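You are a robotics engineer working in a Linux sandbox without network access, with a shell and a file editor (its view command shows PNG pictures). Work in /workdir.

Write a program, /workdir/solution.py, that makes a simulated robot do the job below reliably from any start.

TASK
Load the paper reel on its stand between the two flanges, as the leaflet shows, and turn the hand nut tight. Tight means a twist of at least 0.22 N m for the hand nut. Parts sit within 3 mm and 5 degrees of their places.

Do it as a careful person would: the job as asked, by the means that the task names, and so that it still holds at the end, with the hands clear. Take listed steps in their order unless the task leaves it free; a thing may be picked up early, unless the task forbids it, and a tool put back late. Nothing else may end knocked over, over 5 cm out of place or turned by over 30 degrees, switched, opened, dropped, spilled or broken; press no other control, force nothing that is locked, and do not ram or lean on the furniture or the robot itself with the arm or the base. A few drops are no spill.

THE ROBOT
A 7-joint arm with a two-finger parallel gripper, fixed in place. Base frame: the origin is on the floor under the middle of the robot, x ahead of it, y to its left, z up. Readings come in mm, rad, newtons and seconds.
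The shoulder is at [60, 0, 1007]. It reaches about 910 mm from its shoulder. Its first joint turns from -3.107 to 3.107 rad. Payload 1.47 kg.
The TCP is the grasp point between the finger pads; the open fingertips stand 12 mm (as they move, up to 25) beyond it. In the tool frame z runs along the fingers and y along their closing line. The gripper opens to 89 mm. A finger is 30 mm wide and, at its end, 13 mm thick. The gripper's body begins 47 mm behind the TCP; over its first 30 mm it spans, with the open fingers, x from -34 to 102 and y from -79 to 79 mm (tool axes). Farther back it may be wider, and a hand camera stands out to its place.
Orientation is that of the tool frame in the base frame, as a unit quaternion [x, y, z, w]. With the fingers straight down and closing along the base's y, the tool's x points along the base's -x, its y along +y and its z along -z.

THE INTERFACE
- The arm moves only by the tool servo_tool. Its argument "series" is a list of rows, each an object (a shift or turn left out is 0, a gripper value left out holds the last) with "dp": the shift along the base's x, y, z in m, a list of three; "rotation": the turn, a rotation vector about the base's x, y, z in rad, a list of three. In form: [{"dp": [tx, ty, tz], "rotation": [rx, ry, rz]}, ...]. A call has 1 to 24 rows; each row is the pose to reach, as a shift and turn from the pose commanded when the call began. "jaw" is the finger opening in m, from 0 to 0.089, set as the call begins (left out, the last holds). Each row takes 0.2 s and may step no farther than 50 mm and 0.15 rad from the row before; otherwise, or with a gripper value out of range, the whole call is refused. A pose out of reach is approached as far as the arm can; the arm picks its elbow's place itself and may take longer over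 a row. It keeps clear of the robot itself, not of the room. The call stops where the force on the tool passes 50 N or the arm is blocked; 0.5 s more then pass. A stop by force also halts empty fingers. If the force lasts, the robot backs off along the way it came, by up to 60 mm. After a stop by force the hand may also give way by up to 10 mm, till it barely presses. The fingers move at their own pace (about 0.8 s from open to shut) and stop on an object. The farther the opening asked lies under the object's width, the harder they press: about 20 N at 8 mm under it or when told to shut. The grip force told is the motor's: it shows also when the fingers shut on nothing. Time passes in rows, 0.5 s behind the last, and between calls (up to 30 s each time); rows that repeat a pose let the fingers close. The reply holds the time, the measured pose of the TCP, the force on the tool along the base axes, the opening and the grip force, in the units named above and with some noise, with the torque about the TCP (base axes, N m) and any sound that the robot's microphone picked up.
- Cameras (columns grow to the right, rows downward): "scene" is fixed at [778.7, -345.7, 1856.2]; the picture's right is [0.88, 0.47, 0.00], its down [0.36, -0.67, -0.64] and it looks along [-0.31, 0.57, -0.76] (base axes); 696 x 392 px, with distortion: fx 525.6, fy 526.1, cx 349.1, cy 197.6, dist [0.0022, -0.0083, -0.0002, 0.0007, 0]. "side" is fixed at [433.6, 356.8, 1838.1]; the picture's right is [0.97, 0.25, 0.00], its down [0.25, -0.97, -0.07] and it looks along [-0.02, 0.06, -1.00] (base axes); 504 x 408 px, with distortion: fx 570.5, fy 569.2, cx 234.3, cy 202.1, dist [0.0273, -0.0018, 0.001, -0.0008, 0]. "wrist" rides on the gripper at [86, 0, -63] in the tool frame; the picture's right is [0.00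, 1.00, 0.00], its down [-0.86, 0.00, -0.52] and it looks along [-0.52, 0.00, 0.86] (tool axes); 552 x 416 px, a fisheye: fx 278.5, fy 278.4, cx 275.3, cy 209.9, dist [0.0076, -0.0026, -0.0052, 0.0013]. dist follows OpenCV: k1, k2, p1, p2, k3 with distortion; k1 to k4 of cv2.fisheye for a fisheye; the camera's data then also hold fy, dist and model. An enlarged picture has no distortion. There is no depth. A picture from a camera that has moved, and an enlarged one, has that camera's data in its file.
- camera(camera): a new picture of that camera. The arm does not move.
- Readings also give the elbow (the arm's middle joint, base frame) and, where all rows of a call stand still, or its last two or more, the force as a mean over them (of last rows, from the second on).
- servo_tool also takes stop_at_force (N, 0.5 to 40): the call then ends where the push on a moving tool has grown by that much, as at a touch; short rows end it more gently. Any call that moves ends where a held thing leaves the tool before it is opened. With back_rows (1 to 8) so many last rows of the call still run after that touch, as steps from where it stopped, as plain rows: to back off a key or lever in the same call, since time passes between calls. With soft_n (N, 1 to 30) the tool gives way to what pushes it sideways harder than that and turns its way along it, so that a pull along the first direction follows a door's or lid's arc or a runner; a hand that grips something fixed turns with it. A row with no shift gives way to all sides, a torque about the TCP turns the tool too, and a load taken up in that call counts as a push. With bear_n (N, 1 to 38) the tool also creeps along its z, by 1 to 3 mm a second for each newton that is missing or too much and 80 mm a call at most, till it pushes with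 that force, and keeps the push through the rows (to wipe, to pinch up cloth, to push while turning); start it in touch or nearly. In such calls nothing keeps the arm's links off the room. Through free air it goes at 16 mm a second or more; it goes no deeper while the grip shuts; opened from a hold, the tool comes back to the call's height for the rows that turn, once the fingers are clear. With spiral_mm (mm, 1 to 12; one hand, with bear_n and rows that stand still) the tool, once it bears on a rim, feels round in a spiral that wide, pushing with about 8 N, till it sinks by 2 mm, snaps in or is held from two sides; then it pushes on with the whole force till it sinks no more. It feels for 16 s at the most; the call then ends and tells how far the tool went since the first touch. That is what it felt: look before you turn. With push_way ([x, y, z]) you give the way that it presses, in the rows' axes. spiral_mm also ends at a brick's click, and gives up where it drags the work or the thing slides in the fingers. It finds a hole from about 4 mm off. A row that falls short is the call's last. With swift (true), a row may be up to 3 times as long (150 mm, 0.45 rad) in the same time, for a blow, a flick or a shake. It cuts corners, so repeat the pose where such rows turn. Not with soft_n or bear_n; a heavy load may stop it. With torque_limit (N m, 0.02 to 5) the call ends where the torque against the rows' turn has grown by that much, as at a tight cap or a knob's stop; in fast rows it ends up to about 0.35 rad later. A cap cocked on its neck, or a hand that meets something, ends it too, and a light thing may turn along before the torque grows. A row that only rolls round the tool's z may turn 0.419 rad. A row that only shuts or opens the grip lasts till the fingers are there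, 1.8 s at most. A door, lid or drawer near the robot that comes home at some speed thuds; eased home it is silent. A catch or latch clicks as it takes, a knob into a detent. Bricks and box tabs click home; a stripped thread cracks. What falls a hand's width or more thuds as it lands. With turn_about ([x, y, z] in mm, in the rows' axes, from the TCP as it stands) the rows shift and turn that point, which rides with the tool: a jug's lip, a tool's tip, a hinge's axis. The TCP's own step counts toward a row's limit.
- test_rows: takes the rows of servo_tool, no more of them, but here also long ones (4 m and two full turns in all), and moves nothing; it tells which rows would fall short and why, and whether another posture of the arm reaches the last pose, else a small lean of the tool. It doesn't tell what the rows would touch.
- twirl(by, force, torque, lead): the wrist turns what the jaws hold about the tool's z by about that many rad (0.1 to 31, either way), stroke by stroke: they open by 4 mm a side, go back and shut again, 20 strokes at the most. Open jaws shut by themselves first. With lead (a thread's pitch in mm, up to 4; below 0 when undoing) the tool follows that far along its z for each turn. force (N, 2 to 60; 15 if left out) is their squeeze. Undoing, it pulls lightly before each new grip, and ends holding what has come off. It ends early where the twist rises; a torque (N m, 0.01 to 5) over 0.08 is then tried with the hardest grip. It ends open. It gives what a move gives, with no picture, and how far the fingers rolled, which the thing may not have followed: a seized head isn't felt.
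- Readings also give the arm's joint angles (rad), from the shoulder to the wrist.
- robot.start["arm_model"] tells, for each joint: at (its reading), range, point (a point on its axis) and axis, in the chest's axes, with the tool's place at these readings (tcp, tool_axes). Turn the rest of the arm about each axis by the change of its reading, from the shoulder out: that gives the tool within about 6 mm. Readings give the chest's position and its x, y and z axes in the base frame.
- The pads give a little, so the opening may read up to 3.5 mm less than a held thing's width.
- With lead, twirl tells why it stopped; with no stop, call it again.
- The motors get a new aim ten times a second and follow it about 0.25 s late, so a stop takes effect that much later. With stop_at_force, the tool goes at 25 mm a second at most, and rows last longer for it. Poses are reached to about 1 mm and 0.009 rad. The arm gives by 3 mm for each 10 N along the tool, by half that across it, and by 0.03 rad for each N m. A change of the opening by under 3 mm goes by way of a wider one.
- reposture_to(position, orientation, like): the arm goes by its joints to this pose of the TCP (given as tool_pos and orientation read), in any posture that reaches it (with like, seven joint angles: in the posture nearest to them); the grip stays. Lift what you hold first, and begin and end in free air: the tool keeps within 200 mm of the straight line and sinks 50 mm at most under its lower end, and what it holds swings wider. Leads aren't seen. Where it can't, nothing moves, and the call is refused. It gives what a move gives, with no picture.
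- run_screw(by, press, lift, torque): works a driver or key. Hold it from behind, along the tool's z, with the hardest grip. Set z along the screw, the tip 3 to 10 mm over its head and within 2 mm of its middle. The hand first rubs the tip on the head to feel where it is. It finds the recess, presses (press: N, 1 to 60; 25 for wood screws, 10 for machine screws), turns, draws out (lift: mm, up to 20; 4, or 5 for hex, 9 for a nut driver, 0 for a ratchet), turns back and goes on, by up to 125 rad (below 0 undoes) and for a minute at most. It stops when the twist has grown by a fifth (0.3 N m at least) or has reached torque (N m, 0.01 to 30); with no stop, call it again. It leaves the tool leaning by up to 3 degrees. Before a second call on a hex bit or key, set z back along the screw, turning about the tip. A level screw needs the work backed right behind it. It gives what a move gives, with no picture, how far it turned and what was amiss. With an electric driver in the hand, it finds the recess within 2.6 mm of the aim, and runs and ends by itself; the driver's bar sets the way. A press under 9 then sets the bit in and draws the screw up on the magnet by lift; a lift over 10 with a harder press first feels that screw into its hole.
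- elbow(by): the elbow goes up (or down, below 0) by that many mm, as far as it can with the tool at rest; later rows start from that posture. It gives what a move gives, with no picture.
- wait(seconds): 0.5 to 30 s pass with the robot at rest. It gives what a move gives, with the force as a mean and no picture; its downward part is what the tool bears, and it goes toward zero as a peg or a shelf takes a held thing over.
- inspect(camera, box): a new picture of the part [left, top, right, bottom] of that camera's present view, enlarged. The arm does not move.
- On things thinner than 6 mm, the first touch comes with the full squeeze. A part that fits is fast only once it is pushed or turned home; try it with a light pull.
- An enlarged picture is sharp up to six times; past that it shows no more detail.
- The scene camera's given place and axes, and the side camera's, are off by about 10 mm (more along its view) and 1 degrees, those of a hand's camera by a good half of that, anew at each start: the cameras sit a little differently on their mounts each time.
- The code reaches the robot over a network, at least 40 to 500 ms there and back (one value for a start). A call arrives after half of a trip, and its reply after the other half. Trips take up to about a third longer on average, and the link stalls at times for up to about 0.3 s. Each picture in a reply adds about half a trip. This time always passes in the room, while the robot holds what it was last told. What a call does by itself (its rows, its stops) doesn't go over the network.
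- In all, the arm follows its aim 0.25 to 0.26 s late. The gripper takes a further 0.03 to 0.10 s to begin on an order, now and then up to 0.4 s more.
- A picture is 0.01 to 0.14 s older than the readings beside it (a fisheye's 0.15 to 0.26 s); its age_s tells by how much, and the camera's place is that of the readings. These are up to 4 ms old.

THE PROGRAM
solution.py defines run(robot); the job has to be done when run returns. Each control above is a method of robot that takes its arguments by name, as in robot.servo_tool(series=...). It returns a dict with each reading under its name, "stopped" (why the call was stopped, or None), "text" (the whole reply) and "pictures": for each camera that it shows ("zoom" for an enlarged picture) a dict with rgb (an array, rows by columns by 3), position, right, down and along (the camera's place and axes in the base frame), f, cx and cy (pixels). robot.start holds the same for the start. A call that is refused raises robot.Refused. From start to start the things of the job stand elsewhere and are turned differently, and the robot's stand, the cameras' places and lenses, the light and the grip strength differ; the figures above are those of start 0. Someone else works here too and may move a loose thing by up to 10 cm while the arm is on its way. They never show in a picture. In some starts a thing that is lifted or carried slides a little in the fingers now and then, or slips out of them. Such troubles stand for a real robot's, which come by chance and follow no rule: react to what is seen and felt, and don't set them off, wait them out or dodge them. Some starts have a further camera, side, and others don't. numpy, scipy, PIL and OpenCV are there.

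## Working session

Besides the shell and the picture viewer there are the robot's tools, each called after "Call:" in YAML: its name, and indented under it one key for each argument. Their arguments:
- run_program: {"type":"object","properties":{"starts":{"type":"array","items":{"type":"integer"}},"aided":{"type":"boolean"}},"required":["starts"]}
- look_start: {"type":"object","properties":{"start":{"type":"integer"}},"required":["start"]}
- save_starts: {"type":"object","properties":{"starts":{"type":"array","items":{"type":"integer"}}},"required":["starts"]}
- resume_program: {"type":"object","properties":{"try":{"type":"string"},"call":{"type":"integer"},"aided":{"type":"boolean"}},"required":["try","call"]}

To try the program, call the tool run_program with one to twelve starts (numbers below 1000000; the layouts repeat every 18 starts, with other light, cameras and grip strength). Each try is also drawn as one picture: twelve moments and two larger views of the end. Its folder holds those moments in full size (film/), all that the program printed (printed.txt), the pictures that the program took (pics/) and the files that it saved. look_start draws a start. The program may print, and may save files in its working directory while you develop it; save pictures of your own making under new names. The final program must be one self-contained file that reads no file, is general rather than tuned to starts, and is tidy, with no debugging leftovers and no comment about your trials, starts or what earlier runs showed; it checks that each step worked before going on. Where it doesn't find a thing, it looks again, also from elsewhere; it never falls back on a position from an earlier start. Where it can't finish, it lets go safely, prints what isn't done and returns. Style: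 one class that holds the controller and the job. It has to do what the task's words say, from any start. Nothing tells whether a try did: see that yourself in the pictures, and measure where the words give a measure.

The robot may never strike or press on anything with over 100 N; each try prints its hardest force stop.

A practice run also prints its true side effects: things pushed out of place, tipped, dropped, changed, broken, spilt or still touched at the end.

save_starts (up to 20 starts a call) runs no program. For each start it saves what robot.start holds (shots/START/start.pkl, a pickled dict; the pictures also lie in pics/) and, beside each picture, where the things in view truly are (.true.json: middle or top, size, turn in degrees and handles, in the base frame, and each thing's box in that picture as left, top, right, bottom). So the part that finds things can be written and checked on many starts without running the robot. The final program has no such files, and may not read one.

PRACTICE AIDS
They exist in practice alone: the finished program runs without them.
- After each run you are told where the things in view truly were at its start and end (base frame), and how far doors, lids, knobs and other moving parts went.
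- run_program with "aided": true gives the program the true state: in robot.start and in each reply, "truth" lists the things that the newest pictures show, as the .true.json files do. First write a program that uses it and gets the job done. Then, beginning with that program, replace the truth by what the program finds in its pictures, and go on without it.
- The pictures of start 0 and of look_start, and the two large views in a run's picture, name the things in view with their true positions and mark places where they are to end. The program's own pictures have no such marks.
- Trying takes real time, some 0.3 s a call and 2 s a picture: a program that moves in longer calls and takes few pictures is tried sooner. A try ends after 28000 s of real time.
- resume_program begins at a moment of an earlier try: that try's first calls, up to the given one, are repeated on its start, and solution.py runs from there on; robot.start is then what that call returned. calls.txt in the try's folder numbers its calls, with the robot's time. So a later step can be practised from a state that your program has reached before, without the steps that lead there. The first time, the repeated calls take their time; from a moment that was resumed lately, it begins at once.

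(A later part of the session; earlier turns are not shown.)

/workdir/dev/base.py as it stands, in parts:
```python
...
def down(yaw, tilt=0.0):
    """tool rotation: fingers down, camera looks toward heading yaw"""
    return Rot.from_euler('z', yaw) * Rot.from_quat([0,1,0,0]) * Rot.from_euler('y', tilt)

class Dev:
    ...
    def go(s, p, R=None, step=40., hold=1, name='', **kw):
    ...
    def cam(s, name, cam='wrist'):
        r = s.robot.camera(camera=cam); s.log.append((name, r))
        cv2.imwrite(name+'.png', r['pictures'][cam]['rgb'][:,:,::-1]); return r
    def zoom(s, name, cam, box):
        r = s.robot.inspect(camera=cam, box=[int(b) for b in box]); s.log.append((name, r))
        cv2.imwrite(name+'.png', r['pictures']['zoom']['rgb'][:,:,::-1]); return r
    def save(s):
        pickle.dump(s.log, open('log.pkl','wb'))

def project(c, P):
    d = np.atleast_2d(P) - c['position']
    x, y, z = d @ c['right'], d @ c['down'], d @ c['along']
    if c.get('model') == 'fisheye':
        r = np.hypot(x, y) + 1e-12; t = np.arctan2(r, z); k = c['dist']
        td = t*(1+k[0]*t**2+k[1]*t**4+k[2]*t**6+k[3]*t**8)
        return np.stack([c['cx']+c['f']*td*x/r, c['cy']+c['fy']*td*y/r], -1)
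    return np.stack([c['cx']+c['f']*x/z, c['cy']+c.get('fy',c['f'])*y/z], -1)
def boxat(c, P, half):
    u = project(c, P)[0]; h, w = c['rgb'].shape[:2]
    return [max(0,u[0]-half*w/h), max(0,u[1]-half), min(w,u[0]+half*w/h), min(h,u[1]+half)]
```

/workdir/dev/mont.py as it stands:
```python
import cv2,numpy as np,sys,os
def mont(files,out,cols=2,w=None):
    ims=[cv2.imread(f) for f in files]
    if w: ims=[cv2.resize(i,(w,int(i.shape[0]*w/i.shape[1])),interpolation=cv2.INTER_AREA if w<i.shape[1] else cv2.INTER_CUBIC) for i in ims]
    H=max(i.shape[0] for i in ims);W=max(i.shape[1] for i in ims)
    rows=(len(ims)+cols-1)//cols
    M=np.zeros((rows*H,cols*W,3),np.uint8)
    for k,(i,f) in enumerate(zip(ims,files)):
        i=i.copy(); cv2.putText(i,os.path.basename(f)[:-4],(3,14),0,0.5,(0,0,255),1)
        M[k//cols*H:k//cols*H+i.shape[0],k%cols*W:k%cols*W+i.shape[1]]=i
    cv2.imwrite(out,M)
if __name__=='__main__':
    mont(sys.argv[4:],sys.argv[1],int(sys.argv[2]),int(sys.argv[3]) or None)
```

```bash
cd /workdir; cat dev/base.py > solution.py; cat >> solution.py <<'E'
def run(robot):
    d = Dev(robot)
    T = robot.start['truth']
    S = np.array([412., 410., 750.])
    things = [(t['name'].split()[-1]+str(t['tilt']), np.array(t['centre']), t['size']) for t in T]
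    def look(name, P, yaw, tilt, dist, half):
        R = down(yaw, tilt)
        ax = R.apply([-0.517,0,0.856]); ax = Rot.from_rotvec(R.apply([0,1,0])*0.2).apply(ax)
        p = P - ax*dist - R.apply([86,0,-63])
        d.go(p, R, name=name, hold=4)
        d.cam('w_'+name)
        c = d.log[-1][1]['pictures']['wrist']
        u = project(c, P)[0]; h = max(35, 278*half/dist)
        d.zoom('z_'+name, 'wrist', [max(0,u[0]-h),max(0,u[1]-h),min(552,u[0]+h),min(416,u[1]+h)])
    d.go([330,400,1080], down(-1.0))
    for k,(yaw,tilt) in enumerate(((-0.3,0.35),(-1.7,0.5),(-3.3,-0.3))):
        look(f'stand{k}', S+[0,0,70], yaw, tilt, 330, 100)
        look(f'tip{k}', S+[0,0,135], yaw, tilt, 170, 20)
        for n,P,sz in things:
            look(f'{n}_{k}', P, yaw, tilt, 330, sz[0]*0.6) if (k<2 or P[0]<500) else None
        d.go([400,380,1080], d.R)
    d.save()
E
python3 - <<'E'
import sys; sys.path.insert(0,'/workdir/dev')
from base import *
for t in (0.35,0.5,-0.3):
    R=down(0,t); ax = R.apply([-0.517,0,0.856]); ax2 = Rot.from_rotvec(R.apply([0,1,0])*0.2).apply(ax)
    print(R.apply([0,0,1]), ax, ax2, -ax2*330- R.apply([86,0,-63]), -ax2*170- R.apply([86,0,-63]))
E
```

```text
[-0.34289781  0.         -0.93937271] [ 0.19213517  0.         -0.98138121] [-0.00666509  0.         -0.99999029] [ 61.38297115  -0.         241.32710277] [60.31655675 -0.         81.32865665]
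[-0.47942554  0.         -0.87758256] [ 0.04332192  0.         -0.99907368] [-0.15602693  0.         -0.98776546] [ 96.75717811  -0.         229.44430296] [71.7928694  -0.         71.40182991]
[ 0.29552021  0.         -0.95533649] [ 0.74687426  0.         -0.66498409] [ 0.59987456  0.         -0.80010969] [-97.18189309  -0.         229.26473635] [ -1.20196379  -0.         101.2471861 ]
```

Call:
run_program:
  starts: [14]
  aided: true

```text
start 14: the program ran to its end; ended at 66 s after 70 calls; force stops 0; side effects: none; picture: runs/005_start14/film.png
truly, at the start (base frame, mm): bronze bush middle [314.0, 304.0, 747.0], turned 29.0 degrees; hardboard flange middle [268.0, 469.0, 761.0], turned 138.0 degrees; paper reel middle [382.0, 600.0, 770.0], turned 39.0 degrees; hardboard flange middle [481.0, 242.0, 761.0], turned -56.0 degrees; brake collar middle [605.0, 358.0, 748.0], turned 104.0 degrees; hand nut middle [623.0, 458.0, 752.0], turned 138.0 degrees
truly, at the end (base frame, mm): bronze bush middle [314.0, 304.0, 747.0], turned 29.0 degrees; hardboard flange middle [268.0, 469.0, 761.0], turned 138.0 degrees; paper reel middle [382.0, 600.0, 770.0], turned 39.0 degrees; hardboard flange middle [481.0, 242.0, 761.0], turned -56.0 degrees; brake collar middle [605.0, 358.0, 748.0], turned 104.0 degrees; hand nut middle [623.0, 458.0, 752.0], turned 138.0 degrees
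.0, 0.01, 0.02] w 88.7 0.1 None []
 t 22.7 pos [400.8, 379.5, 1082.2] err [ 0.8 -0.5  2.2] [0. 0. 0.] F [0.6, 0.3, -0.5] T [-0.02, -0.05, 0.0] w 88.7 0.1 None []
stand1 t 26.3 pos [399.4, 313.4, 1047.3] err [-0.1 -0.6 -2.1] [-0.0002  0.0034  0.0074] F [0.5, -0.2, -0.3] T [0.02, 0.01, 0.03] w 88.7 0.1 None []
tip1 t 28.5 pos [403.6, 338.3, 957.7] err [ 0.9 -0.5  1.3] [ 0.0013 -0.0004 -0.0067] F [-0.9, -0.4, -1.1] T [-0.02, 0.01, -0.03] w 88.7 0.1 None []
bush0_1 t 31.1 pos [300.6, 209.4, 974.8] err [-0.9  1.4 -1.6] [-0.0032 -0.0005  0.0005] F [0.3, 0.0, 0.6] T [0.02, 0.0, 0.01] w 88.7 0.0 None []
flange0_1 t 33.8 pos [255.0, 374.0, 990.4] err [-0.5  1.  -0. ] [0.001  0.0006 0.0009] F [-0.5, -0.5, 1.5] T [0.01, 0.05, -0.02] w 88.7 0.0 None []
reel0_1 t 36.4 pos [370.3, 502.7, 999.5] err [ 0.8 -1.3  0.1] [0.001  0.0006 0.0009] F [-0.1, 0.7, 0.6] T [0.0, 0.01, 0.0] w 88.7 0.1 None []
flange180_1 t 40.0 pos [466.9, 147.0, 991.0] err [-1.6  1.   0.6] [0.001  0.0006 0.0009] F [0.7, -0.6, -0.5] T [0.0, 0.0, 0.0] w 88.7 0.1 None []
collar0_1 t 42.6 pos [593.4, 260.1, 977.4] err [ 0.9 -1.9 -0. ] [0.001  0.0006 0.0009] F [0.2, 0.1, 0.3] T [0.01, -0.04, -0.04] w 88.7 0.1 None []
nut0_1 t 44.8 pos [610.3, 362.4, 981.8] err [-0.2  0.4  0.4] [-0.0033 -0.0019 -0.0057] F [0.3, 0.0, -0.3] T [0.0, 0.0, 0.02] w 88.7 0.0 None []
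 t 47.0 pos [398.5, 380.8, 1079.5] err [-1.5  0.8 -0.5] [-0.0002 -0.0027 -0.0007] F [-0.1, -0.2, 0.5] T [0.0, -0.01, 0.0] w 88.7 0.2 None []
stand2 t 50.9 pos [509.4, 393.8, 1049.8] err [ 1.4 -0.9  0.5] [ 0.003  -0.0042  0.006 ] F [-0.3, 0.3, 0.1] T [-0.04, -0.02, 0.02] w 88.7 0.1 None []
tip2 t 53.2 pos [413.1, 409.4, 986.0] err [-0.1 -0.4 -0.2] [ 0.0018 -0.0002 -0.0038] F [0.7, 0.0, -0.1] T [0.02, 0.0, 0.05] w 88.7 0.0 None []
bush0_2 t 55.6 pos [409.6, 289.5, 977.3] err [-0.4  0.8  1. ] [ 0.0018 -0.0002 -0.0038] F [0.1, 0.8, -0.4] T [-0.01, 0.01, 0.03] w 88.7 0.0 None []
flange0_2 t 58.2 pos [364.1, 453.5, 988.3] err [ 0.1 -0.2 -2. ] [-0.0008  0.002   0.0047] F [0.0, -0.3, -0.1] T [0.0, 0.02, 0.0] w 88.7 0.0 None []
reel0_2 t 59.8 pos [428.4, 528.7, 994.1] err [-49.6 -56.   -5.2] [-0.0011  0.002   0.0027] F [-1.0, 0.3, -0.5] T [0.0, 0.01, 0.0] w 88.7 0.1 None []
flange180_2 t 63.2 pos [578.4, 225.4, 992.0] err [ 1.4 -1.3  1.7] [-0.002   0.0024 -0.0033] F [0.9, -0.7, 0.7] T [-0.05, -0.01, 0.0] w 88.7 0.1 None []
 t 65.8 pos [399.5, 380.7, 1078.6] err [-0.5  0.7 -1.4] [ 0.0018 -0.0021 -0.0003] F [-0.2, 0.9, 0.2] T [0.04, 0.01, 0.0] w 88.7 0.0 None []
```

```bash
cd /workdir/runs/005_start14; python3 /workdir/dev/mont.py /tmp/a.png 4 450 z_tip?.png z_stand0.png z_bush0_0.png z_bush0_2.png z_collar0_0.png z_nut0_0.png z_flange0_0.png z_flange0_2.png z_flange180_2.png z_reel0_0.png
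```

```text
(no output)
```

View /tmp/a.png

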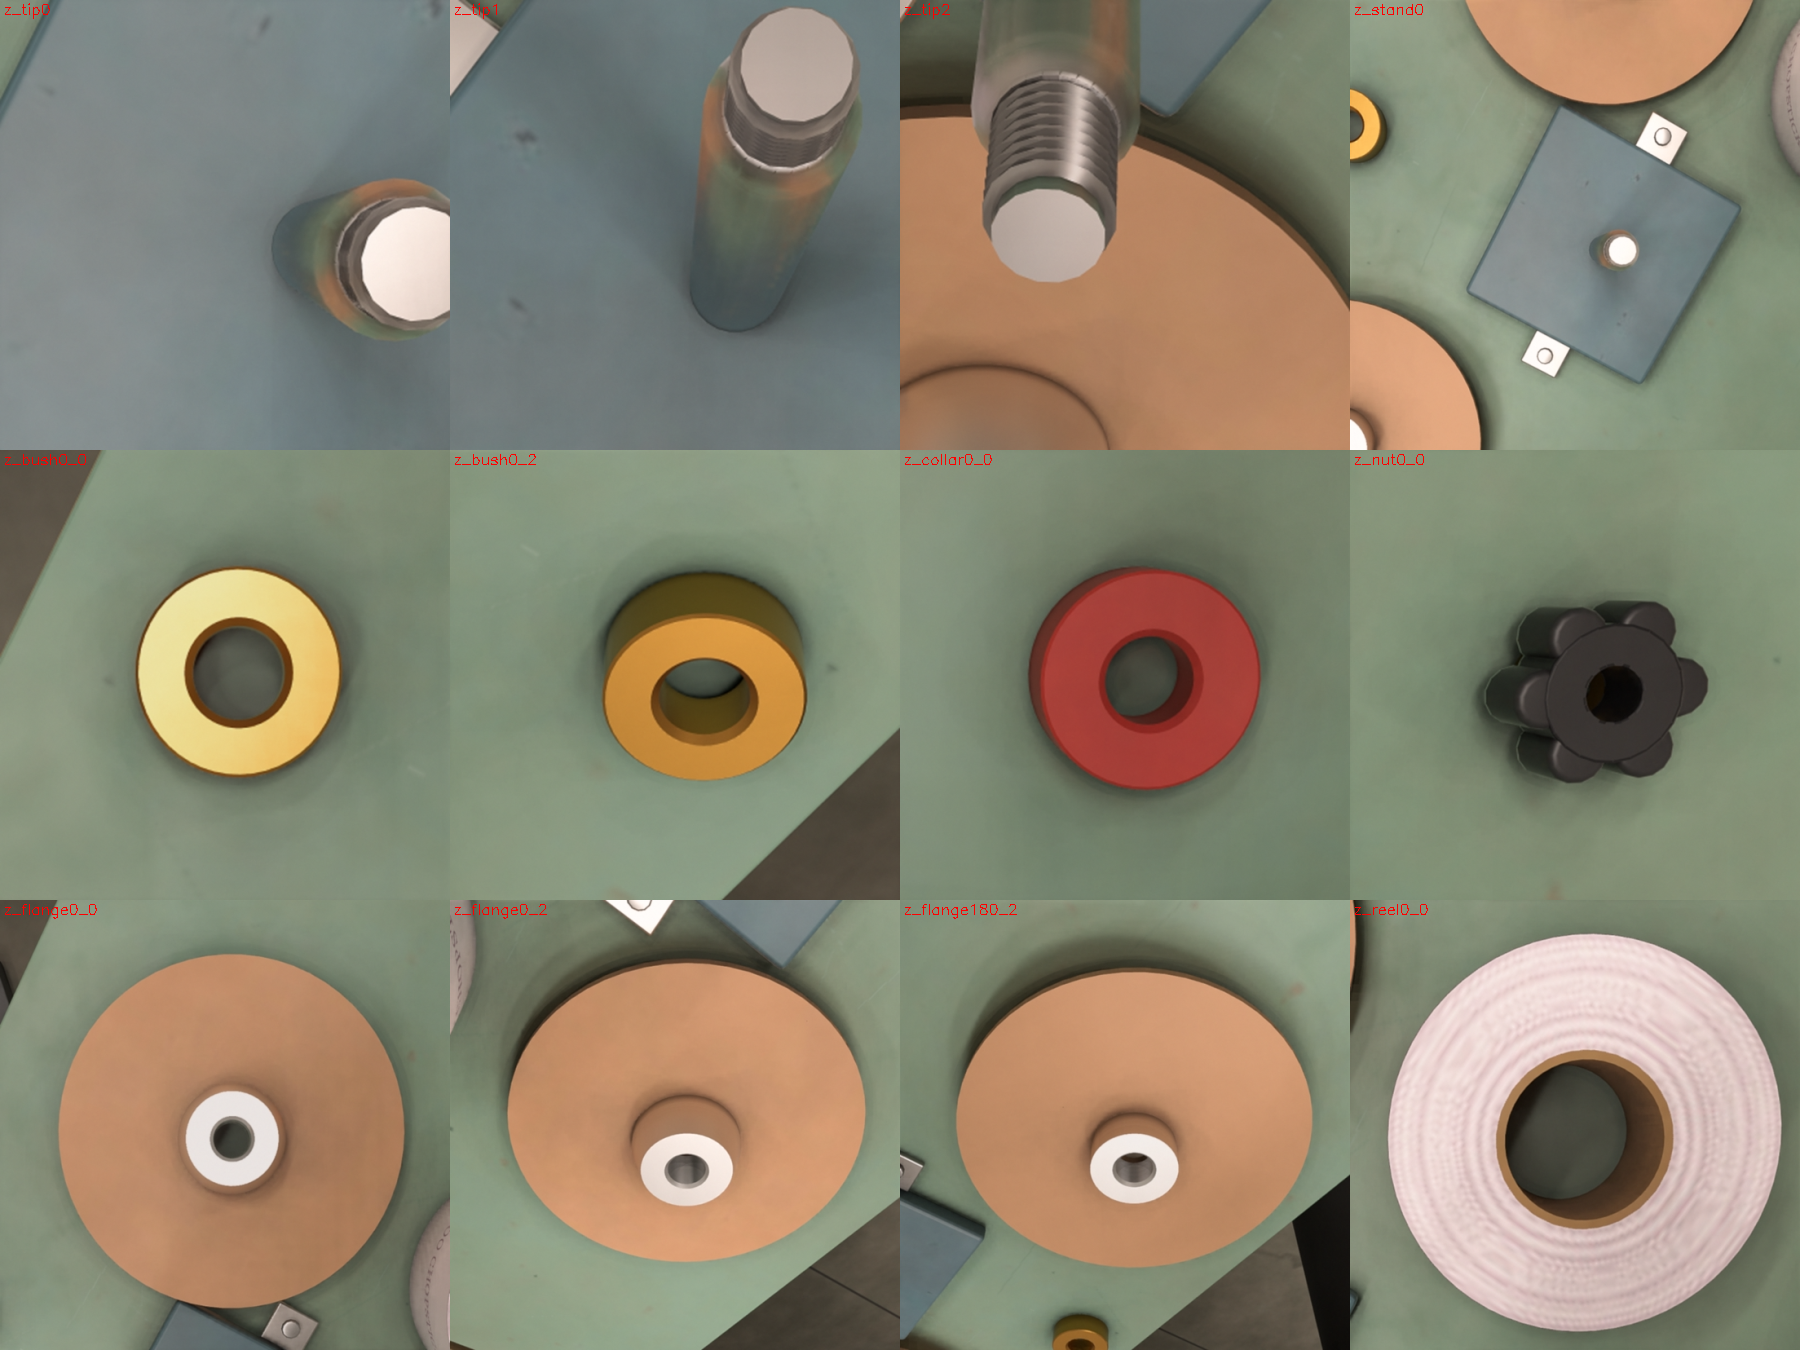

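```bash
cd /workdir; cat > dev/geo.py <<'E'
import sys; sys.path.insert(0,'/workdir/dev')
from base import *
from scipy.optimize import least_squares
np.set_printoptions(suppress=True,precision=2,linewidth=200)
def fix(c,m):
    A=np.stack([c['right'],c['down'],c['along']],1); A=Rot.from_matrix(A).as_matrix()
    B=A@Rot.from_rotvec(np.array(m[3:6])/100).as_matrix(); o=dict(c); o['position']=c['position']+A@m[:3]
    o['right'],o['down'],o['along']=B.T; return o
def ring(C,r,n=90):
    a=np.linspace(0,2*np.pi,n,endpoint=False); return C+r*np.stack([np.cos(a),np.sin(a),0*a],1)
def edges(c,C,r,w,n=90):
    im=c.setdefault('fl',cv2.GaussianBlur(c['rgb'].astype(np.float32),(0,0),0.8))
    u=project(c,ring(C,r,n)); t=np.roll(u,-1,0)-np.roll(u,1,0); t/=np.linalg.norm(t,axis=1)[:,None]; N=np.stack([t[:,1],-t[:,0]],1)
    s=np.arange(-w,w+.01,.25); q=(u[:,None]+s[None,:,None]*N[:,None]).astype(np.float32)
    pr=cv2.remap(im,q[...,0],q[...,1],cv2.INTER_CUBIC); g=np.linalg.norm(pr[:,4:]-pr[:,:-4],axis=2); k=g.argmax(1)
    h,ww=im.shape[:2]; ok=(q.min((1,2))>1)&(q[...,0].max(1)<ww-2)&(q[...,1].max(1)<h-2)&(k>0)&(k<g.shape[1]-1)&(g.max(1)>6)
    return u+s[2:-2][k][:,None]*N,N,ok
log=pickle.load(open('/workdir/runs/005_start14/log.pkl','rb'))
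V={n:list(r['pictures'].values())[0] for n,r in log if n[:2] in('w_','z_')}
if __name__=='__main__':
    # rings: name -> (object, z, r)
    O={'flange0':[268,469.],'flange180':[481,242.],'reel0':[382,600.],'bush0':[314,304.],'collar0':[605,358.],'nut0':[623,458.]}
    G=[('flange0',760,82),('flange0',782,20.5),('flange180',766,82),('flange180',782,19),('reel0',800,64),('reel0',800,28.3),('bush0',754,17.7),('bush0',754,9.7),('collar0',756,9.7)]
    names=list(O); x=np.r_[np.zeros(6),np.ravel([O[n] for n in names]),np.ravel([g[1:] for g in G])]
    x0=x.copy()
    def un(x,j): 
        i=names.index(G[j][0]); return np.r_[x[6+2*i:8+2*i],x[18+2*j]],x[19+2*j]
    for it,w in enumerate((25,20,14,10,6,4,3,2,2)):
        D=[]
        for j,g in enumerate(G):
            if it<3 and g[2]<60: continue
            for n,c in V.items():
                if n.startswith('z_'+g[0]+'_') or (n[0]=='w' and g[2]>60 and it>=0 and n.startswith('w_'+g[0]+'_')):
                    C,r=un(x,j); q,N,ok=edges(fix(c,x),C,r,w if n[0]=='z' else max(2,w/2)); D.append((j,n,q,N,ok))
        def res(x,split=False):
            o=[((project(fix(V[n],x),ring(*un(x,j)))-q)*N).sum(1)[ok] for j,n,q,N,ok in D]
            return o if split else np.concatenate(o+[(x-x0)*0.03])
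        x=least_squares(res,x,loss='cauchy',f_scale=max(0.4,w/8)).x
        print(w,x[:6])
    for (j,n,q,N,ok),r in zip(D,res(x,True)): print(G[j],n,ok.sum(),np.median(r).round(2),np.median(abs(r)).round(2))
    print(x[6:18].reshape(-1,2)-x0[6:18].reshape(-1,2)); print(x[18:].reshape(-1,2)); np.save('/tmp/m14.npy',x)
E
python3 dev/geo.py
```

```text
25 [-5.36  0.74  5.67 -0.05  0.94 -1.11]
20 [-5.64  0.96  6.36  0.05  1.05 -1.27]
14 [-5.46  1.    6.06  0.05  0.96 -1.1 ]
10 [-5.55  0.63  6.89 -0.02  0.96 -1.09]
6 [-5.25  0.75  6.79  0.02  0.83 -0.99]
4 [-5.17  0.77  6.7   0.02  0.8  -0.95]
3 [-5.05  0.81  6.4   0.01  0.72 -0.79]
2 [-5.05  0.84  6.28  0.02  0.7  -0.71]
2 [-4.96  0.91  6.26  0.04  0.67 -0.69]
('flange0', 760, 82) w_flange0_0 90 0.12 0.51
('flange0', 760, 82) z_flange0_0 90 -0.03 0.05
('flange0', 760, 82) w_flange0_1 90 -0.01 0.51
('flange0', 760, 82) z_flange0_1 90 0.03 0.2
('flange0', 760, 82) w_flange0_2 90 -0.01 0.51
('flange0', 760, 82) z_flange0_2 90 -0.04 0.22
('flange0', 782, 20.5) z_flange0_0 90 0.01 0.02
('flange0', 782, 20.5) z_flange0_1 90 0.02 0.03
('flange0', 782, 20.5) z_flange0_2 90 0.0 0.01
('flange180', 766, 82) w_flange180_0 90 -0.01 0.28
('flange180', 766, 82) z_flange180_0 90 -0.03 0.41
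('flange180', 766, 82) w_flange180_1 90 -0.0 0.49
('flange180', 766, 82) z_flange180_1 90 -0.28 0.29
('flange180', 766, 82) w_flange180_2 90 0.09 0.51
('flange180', 766, 82) z_flange180_2 90 0.24 0.25
('flange180', 782, 19) z_flange180_0 90 0.04 0.45
('flange180', 782, 19) z_flange180_1 90 -0.1 0.3
('flange180', 782, 19) z_flange180_2 90 0.01 0.02
('reel0', 800, 64) w_reel0_0 46 0.24 0.76
('reel0', 800, 64) z_reel0_0 41 0.23 0.71
('reel0', 800, 64) w_reel0_1 90 -0.0 0.51
('reel0', 800, 64) z_reel0_1 90 0.21 0.21
('reel0', 800, 64) w_reel0_2 80 -0.25 0.75
('reel0', 800, 64) z_reel0_2 89 -0.26 0.26
('reel0', 800, 28.3) z_reel0_0 37 0.26 0.75
('reel0', 800, 28.3) z_reel0_1 90 0.02 0.02
('reel0', 800, 28.3) z_reel0_2 90 -0.12 0.2
('bush0', 754, 17.7) z_bush0_0 90 0.0 0.05
('bush0', 754, 17.7) z_bush0_1 90 0.01 0.26
('bush0', 754, 17.7) z_bush0_2 90 -0.04 0.27
('bush0', 754, 9.7) z_bush0_0 90 -0.01 0.2
('bush0', 754, 9.7) z_bush0_1 90 -0.01 0.25
('bush0', 754, 9.7) z_bush0_2 90 0.01 0.26
('collar0', 756, 9.7) z_collar0_0 49 -0.05 0.43
('collar0', 756, 9.7) z_collar0_1 48 -0.0 0.34
[[-0.86 -0.84]
 [-0.61 -0.46]
 [-0.58 -0.72]
 [-0.45 -0.84]
 [-1.3  -1.29]
 [ 0.    0.  ]]
[[760.73  82.43]
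 [782.82  20.64]
 [766.51  82.49]
 [782.73  20.15]
 [801.08  64.26]
 [801.1   29.01]
 [754.29  18.51]
 [754.34  10.03]
 [764.11   9.15]]
```

```bash
cd /workdir; cat > /tmp/g2.py <<'E'
import sys; sys.path.insert(0,'/workdir/dev')
from geo import *
m=np.load('/tmp/m14.npy')
def ray(c,u): 
    d=(u[0]-c['cx'])/c['f']*c['right']+(u[1]-c['cy'])/c['f']*c['down']+c['along']; return d/np.linalg.norm(d)
def tri(obs):
    A=np.zeros((3,3));b=np.zeros(3)
    for n,u in obs:
        c=fix(V[n],m); d=ray(c,np.array(u)*552/450); M=np.eye(3)-np.outer(d,d); A+=M; b+=M@c['position']
    return np.linalg.solve(A,b)
T=tri([('z_tip1',(347,64)),('z_tip2',(148,235)),('z_stand0',(272,250))]); print(T)
x=np.r_[T,4.8]
for w in (8,5,3,2):
    D=[(n,*edges(fix(V[n],m),x[:3],x[3],w)) for n in ('z_tip0','z_tip1','z_tip2','z_stand0','z_stand1','z_stand2')]
    res=lambda x:np.concatenate([((project(fix(V[n],m),ring(x[:3],x[3]))-q)*N).sum(1)[ok] for n,q,N,ok in D])
    x=least_squares(res,x,loss='cauchy',f_scale=1).x; print(x)
S=x[:2]
def draw(n,rings,sc=1.6,pts=()):
    c=fix(V[n],m); im=cv2.resize(c['rgb'][:,:,::-1],None,fx=sc,fy=sc,interpolation=cv2.INTER_CUBIC)
    for C,z,r in rings:
        for u in project(c,ring(np.r_[C,z],r,48)): cv2.circle(im,tuple(int(round(v)) for v in (u+.5)*sc-.5),1,(255,0,255),-1)
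    for P in pts:
        for u in project(c,P): cv2.circle(im,tuple(int(round(v)) for v in (u+.5)*sc-.5),1,(255,0,255),-1)
    return im
c=fix(V['z_stand0'],m)
cs=[]
for u in ((211,105),(391,208),(291,383),(117,291)):
    d=ray(c,np.array(u)*552/450); cs.append(c['position']+d*(748-c['position'][2])/d[2])
cs=np.array(cs); print(cs, cs.mean(0), np.linalg.norm(cs-np.roll(cs,1,0),axis=1))
R=[(S,x[2],x[3]),(S,x[2]-1.2,6),(S,x[2]-16,6),(S,x[2]-18,8),(S,750.7,8)]
O=m[6:18].reshape(-1,2)
cv2.imwrite('/tmp/a.png',np.vstack([np.hstack([draw('z_tip2',R),draw('z_stand2',R)]),np.hstack([draw('z_flange0_2',[(O[0],760.7,25),(O[0],782.7,8.3),(O[0],782.7,10)]),draw('z_nut0_1',[(O[5]-.7,764.7,6),(O[5]-.7,764.7,15),(O[5]-.7,762.7,22.5),(O[5]-.7,746.7,22.5)])])]))
E
python3 /tmp/g2.py
```

```text
[419.86 420.46 897.09]
[419.96 420.31 897.44   4.99]
[419.96 420.3  897.44   5.  ]
[419.95 420.31 897.44   5.  ]
[419.96 420.3  897.45   5.  ]
[[336.23 420.53 748.  ]
 [420.07 504.99 748.  ]
 [503.92 421.31 748.  ]
 [420.27 336.74 748.  ]] [420.12 420.89 748.  ] [118.67 119.01 118.46 118.96]
```

View /tmp/a.png

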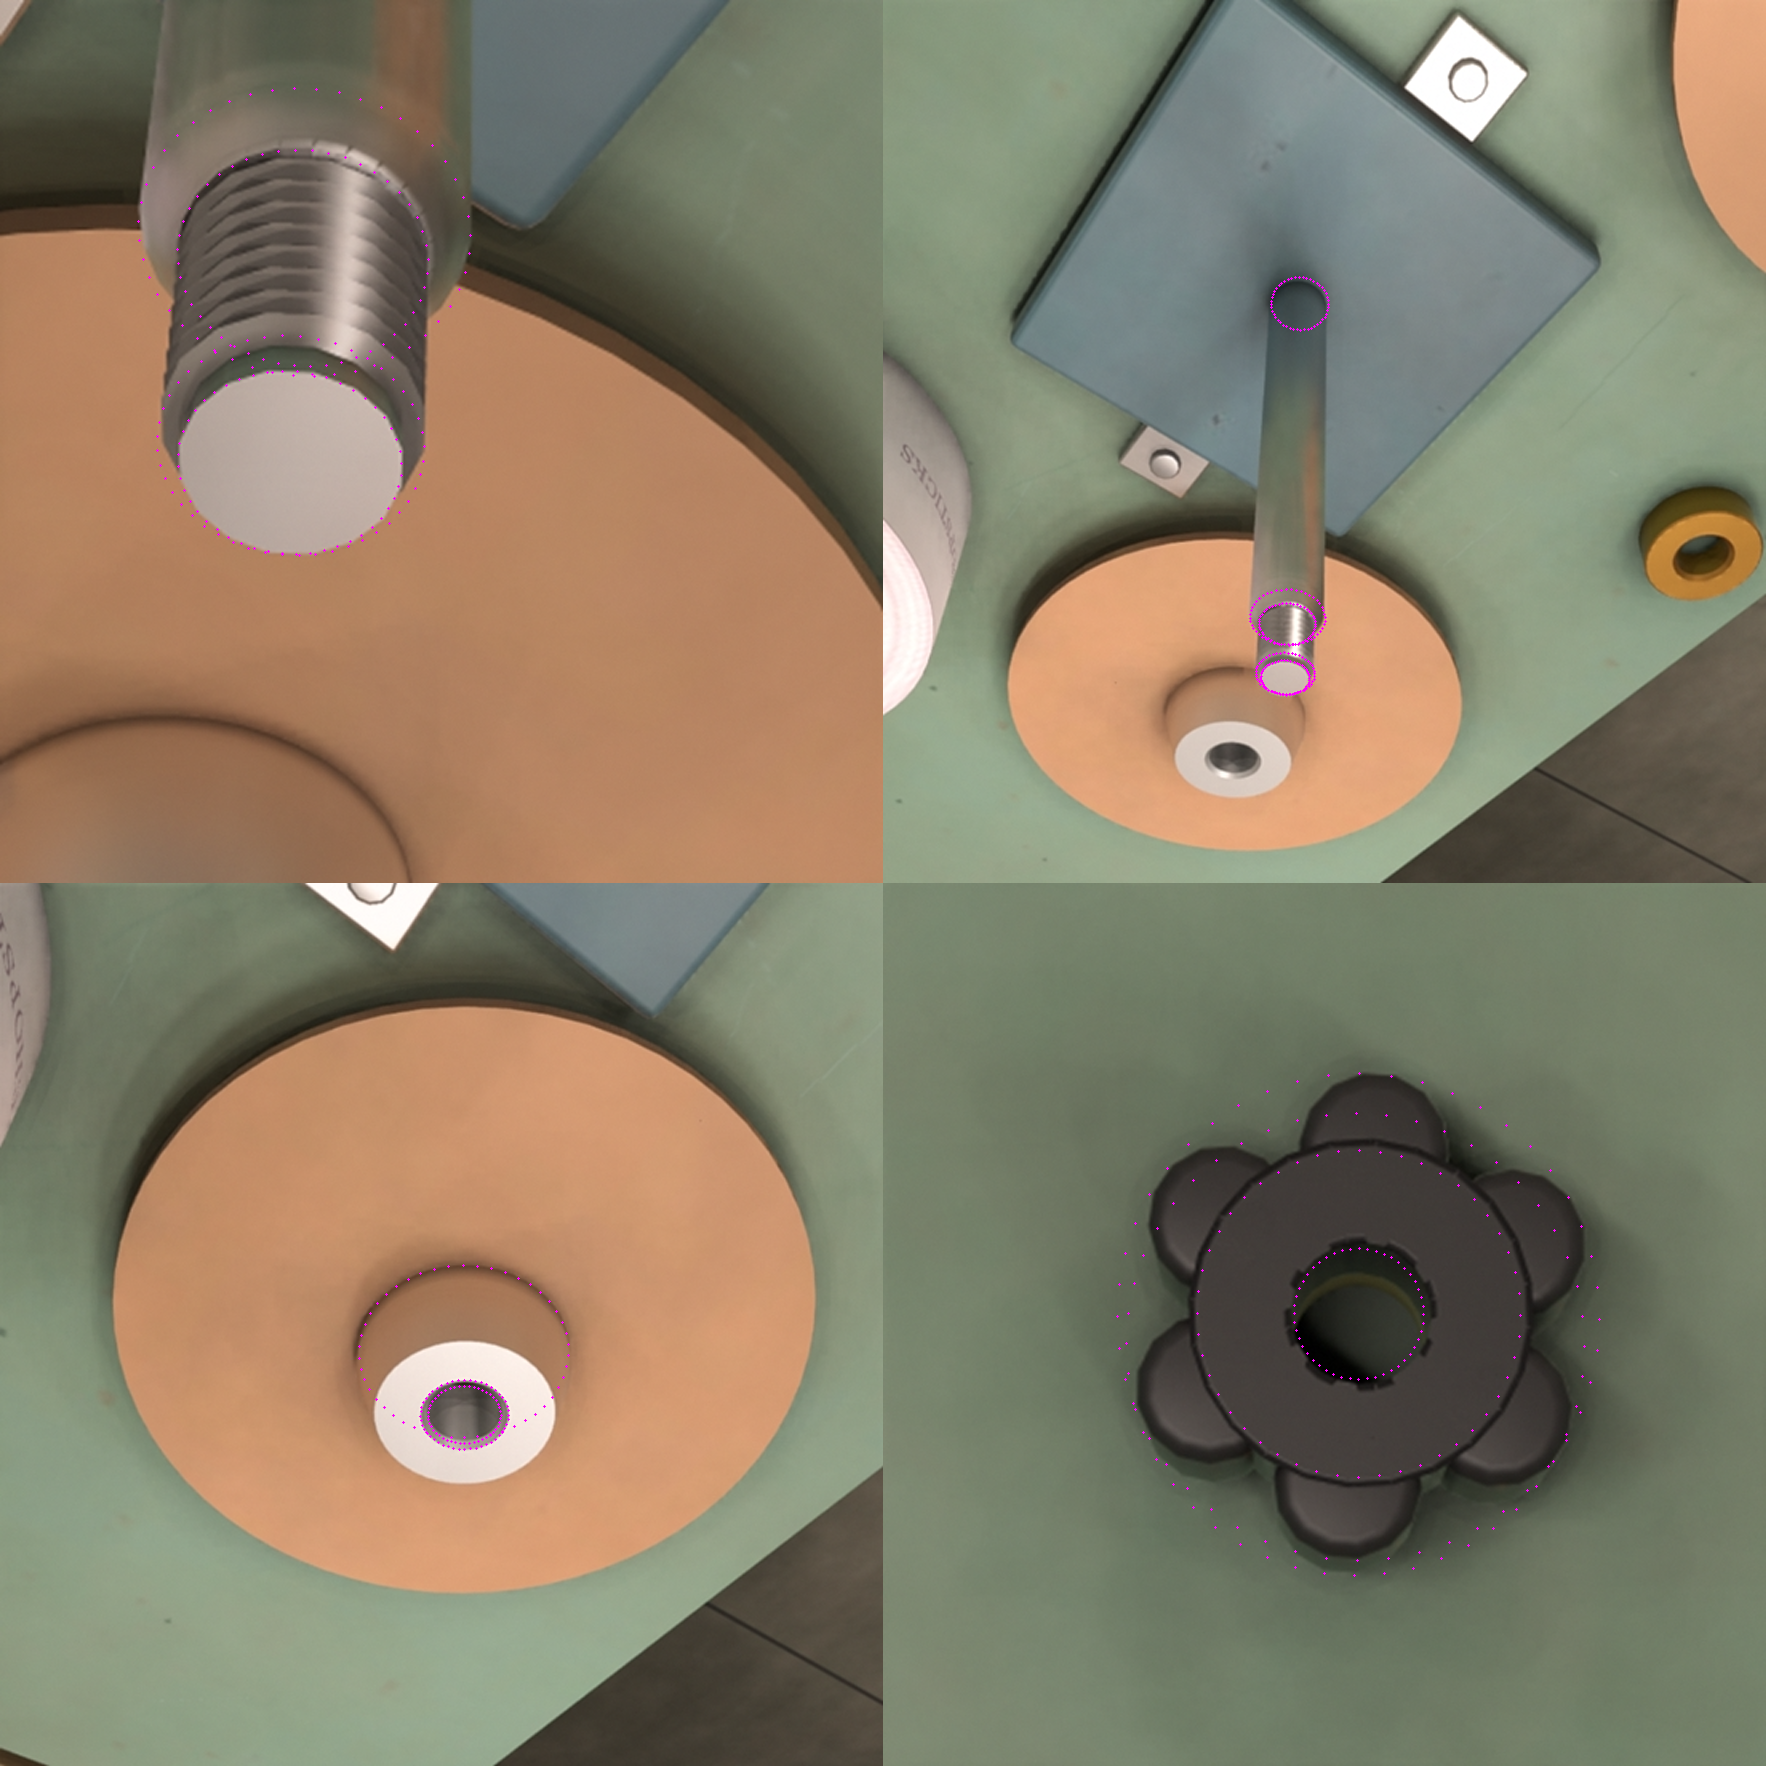

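```bash
cd /workdir; cat >> dev/base.py <<'E'

def truth(d, name, tilt=None):
    for t in d.robot.start['truth']:
        if name in t['name'] and (tilt is None or t['tilt']==tilt): return np.array(t['centre']), np.radians(t['yaw'])
def show(d, name, key=''):
    r = d.cam(name); d.cam(name+'_s','scene')
    print('   truth', [(t['name'],t['centre'],t['tilt']) for t in d.log[-1][1]['truth'] if key in t['name']], )
def snd(d):
    for k,v in d.r.items():
        if k not in ('stopped','text','t','tool_pos','orientation','force','ft_torque','gripper_width','gripper_force','joint angles','elbow','chest position','chest axes','truth','pictures',"joints allow a turn about the tool's z of"): print('      *',k,v)
E
cat dev/base.py > solution.py; cat >> solution.py <<'E'
def run(robot):
    d = Dev(robot)
    go0 = d.go
    def go(*a, **k):
        go0(*a, **k); snd(d)
    S = np.array([420.6, 421.0, 0])
    sc = robot.start['pictures']['scene']
    def zs(n): d.zoom(n,'scene',boxat(sc,S+[0,0,860],60))
    Y = -2.3
    go([400,400,1000], down(Y), name='home')
    def put(name, tilt, ztip, w, off, ztop, zend, rel):
        C,yaw = truth(d,name,tilt); n = name+str(tilt)
        y = Y
        if name=='nut': y = yaw + np.round((Y-yaw)/(np.pi/3))*np.pi/3
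        R = down(y); o = R.apply([0,off,0])
        P = np.array([C[0],C[1],ztip+25])+o
        go([P[0],P[1],990], R, name='over', jaw=(w+22)/1000, hold=3)
        go(P+[0,0,40], R, name='low', hold=2)
        go(P, R, name='down', hold=2, stop_at_force=8)
        d.cam(n+'_pre')
        go(P, R, name='grip', jaw=0.0, hold=5)
        go([P[0],P[1],P[2]+175], R, name='lift', hold=3)
        show(d,n+'_lift',name)
        z0 = P[2]+ 897-740+8
        T = S+o
        go([T[0],T[1],P[2]+175], R, name='carry', hold=3)
        go([T[0],T[1],z0], R, name='above', hold=3)
        show(d,n+'_above',name); zs(n+'_z0')
        go([T[0],T[1],zend], R, name='slide', step=10, hold=2, stop_at_force=8)
        show(d,n+'_low',name); zs(n+'_z1')
        if name=='nut': return
        go(d.p+[0,0,1], R, name='open', jaw=(d.r['gripper_width']+rel)/1000, hold=5)
        show(d,n+'_rel',name); zs(n+'_z2')
        go([d.p[0],d.p[1],990], R, name='up', hold=1)
    put('bush',0,742,38,0,0,840,14)
    put('flange',0,763,50,0,0,830,14)
    put('reel',0,782,43,42.5,0,830,6)
    put('flange',180,768,40,0,0,860,14)
    put('collar',0,742,42,0,0,880,14)
    put('nut',0,748,41,0,0,900,14)
    for k in range(4):
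        d.r = robot.twirl(by=31, force=15, torque=0.3, lead=1.75); print(d.r['text']); show(d,f'tw{k}','nut')
        if 'twist' in d.r['text']: break
    go([d.p[0],d.p[1],1000], name='up')
    d.save()
E
```

```text
(no output)
```

Call:
run_program:
  starts: [14]
  aided: true

```text
start 14: the program ran to its end; ended at 284 s after 138 calls; force stops 0; side effects: none; picture: runs/006_start14/film.png
truly, at the start (base frame, mm): bronze bush middle [314.0, 304.0, 747.0], turned 29.0 degrees; hardboard flange middle [268.0, 469.0, 761.0], turned 138.0 degrees; paper reel middle [382.0, 600.0, 770.0], turned 39.0 degrees; hardboard flange middle [481.0, 242.0, 761.0], turned -56.0 degrees; brake collar middle [605.0, 358.0, 748.0], turned 104.0 degrees; hand nut middle [623.0, 458.0, 752.0], turned 138.0 degrees
truly, at the end (base frame, mm): bronze bush middle [421.0, 421.0, 759.0], turned 37.0 degrees; hardboard flange middle [265.0, 469.0, 756.0], turned 140.0 degrees; paper reel middle [427.0, 420.0, 782.0], turned 31.0 degrees; hardboard flange middle [421.0, 421.0, 833.0], turned -60.0 degrees; brake collar middle [420.0, 421.0, 862.0], turned 104.0 degrees; hand nut middle [421.0, 421.0, 894.0], turned 138.0 degrees; leaflet middle [601.0, 723.0, 873.0], turned -34.0 degrees
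] F [-0.6, -0.2, -0.8] T [0.03, -0.01, 0.01] w 40.9 26.9 None []
      * mean force [-0.16, 0.13, -0.45]
above t 129.5 pos [419.9, 420.5, 938.3] err [-0.7 -0.5  0.3] [ 0.0035 -0.0075 -0.0016] F [0.1, -0.5, -0.1] T [0.02, 0.01, 0.0] w 40.9 26.3 None []
      * mean force [0.06, 0.21, -0.7]
   truth [('hand nut', [420.0, 421.0, 918.0], 1)]
slide t 131.4 pos [420.5, 419.9, 924.8] err [-0.1 -1.1 24.8] [ 0.0025 -0.0031 -0.0031] F [0.2, 0.2, -0.9] T [-0.03, 0.0, -0.01] w 40.9 26.7 stopped in row 3: the force on the tool changed by as much as was asked; the commanded pose now lies on the row's line, as far along as the tool got []
      * stopped in row 3 the force on the tool changed by as much as was asked; the commanded pose now lies on the row's line, as far along as the tool got
   truth [('hand nut', [421.0, 421.0, 904.0], 0)]
t: 195.1
tool_pos: [420.3, 420.2, 920.5]
orientation: [-0.558, 0.83, 0.0, -0.005]
force: [-0.6, -0.1, 0.0]
mean force: [0.1, 0.03, -0.02]
ft_torque: [0.04, 0.0, 0.0]
gripper_width: 60.7
gripper_force: 0.1
joint angles: [0.878, 0.325, -0.019, 1.758, 0.009, 1.068, 2.813]
elbow: [151.2, 107.7, 1267.5]
chest position: [-0.1, 0.1, 1006.8]
chest axes: [[1.0, 0.0, 0.0], [0.0, 1.0, 0.0], [0.0, 0.0, 1.0]]
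fingers rolled: 19.024
strokes: 7
   truth [('hand nut', [421.0, 421.0, 899.0], 0)]
t: 257.4
tool_pos: [420.6, 421.2, 916.8]
orientation: [-0.559, 0.829, 0.002, 0.004]
force: [-0.8, 0.3, 0.2]
mean force: [-0.19, -0.01, -0.03]
ft_torque: [-0.03, -0.02, 0.0]
gripper_width: 60.7
gripper_force: 0.0
joint angles: [0.855, 0.319, 0.007, 1.78, 0.0, 1.035, 2.819]
elbow: [155.2, 107.4, 1270.6]
chest position: [-0.1, 0.1, 1006.8]
chest axes: [[1.0, 0.0, 0.0], [0.0, 1.0, 0.0], [0.0, 0.0, 1.0]]
fingers rolled: 15.708
strokes: 6
   truth [('hand nut', [421.0, 421.0, 895.0], 0)]
t: 282.4
tool_pos: [419.8, 421.4, 916.3]
orientation: [0.931, -0.364, 0.003, 0.0]
force: [-0.2, 0.6, 0.2]
mean force: [0.13, 0.04, 0.09]
ft_torque: [0.0, -0.01, -0.03]
gripper_width: 60.7
gripper_force: 0.0
joint angles: [0.721, 0.326, 0.164, 1.775, -0.066, 1.044, 1.656]
elbow: [160.6, 100.1, 1267.7]
chest position: [-0.1, 0.1, 1006.8]
chest axes: [[1.0, 0.0, 0.0], [0.0, 1.0, 0.0], [0.0, 0.0, 1.0]]
fingers rolled: 2.234
strokes: 3
stopped: the twist at the wrist rose to the torque asked for
   truth [('hand nut', [421.0, 421.0, 894.0], 0)]
up t 284.0 pos [420.7, 420.1, 1000.6] err [ 0.9 -1.3  0.6] [ 0.0019 -0.0007 -0.0019] F [0.1, -0.1, -0.1] T [0.01, 0.0, -0.03] w 60.7 0.1 None []
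```

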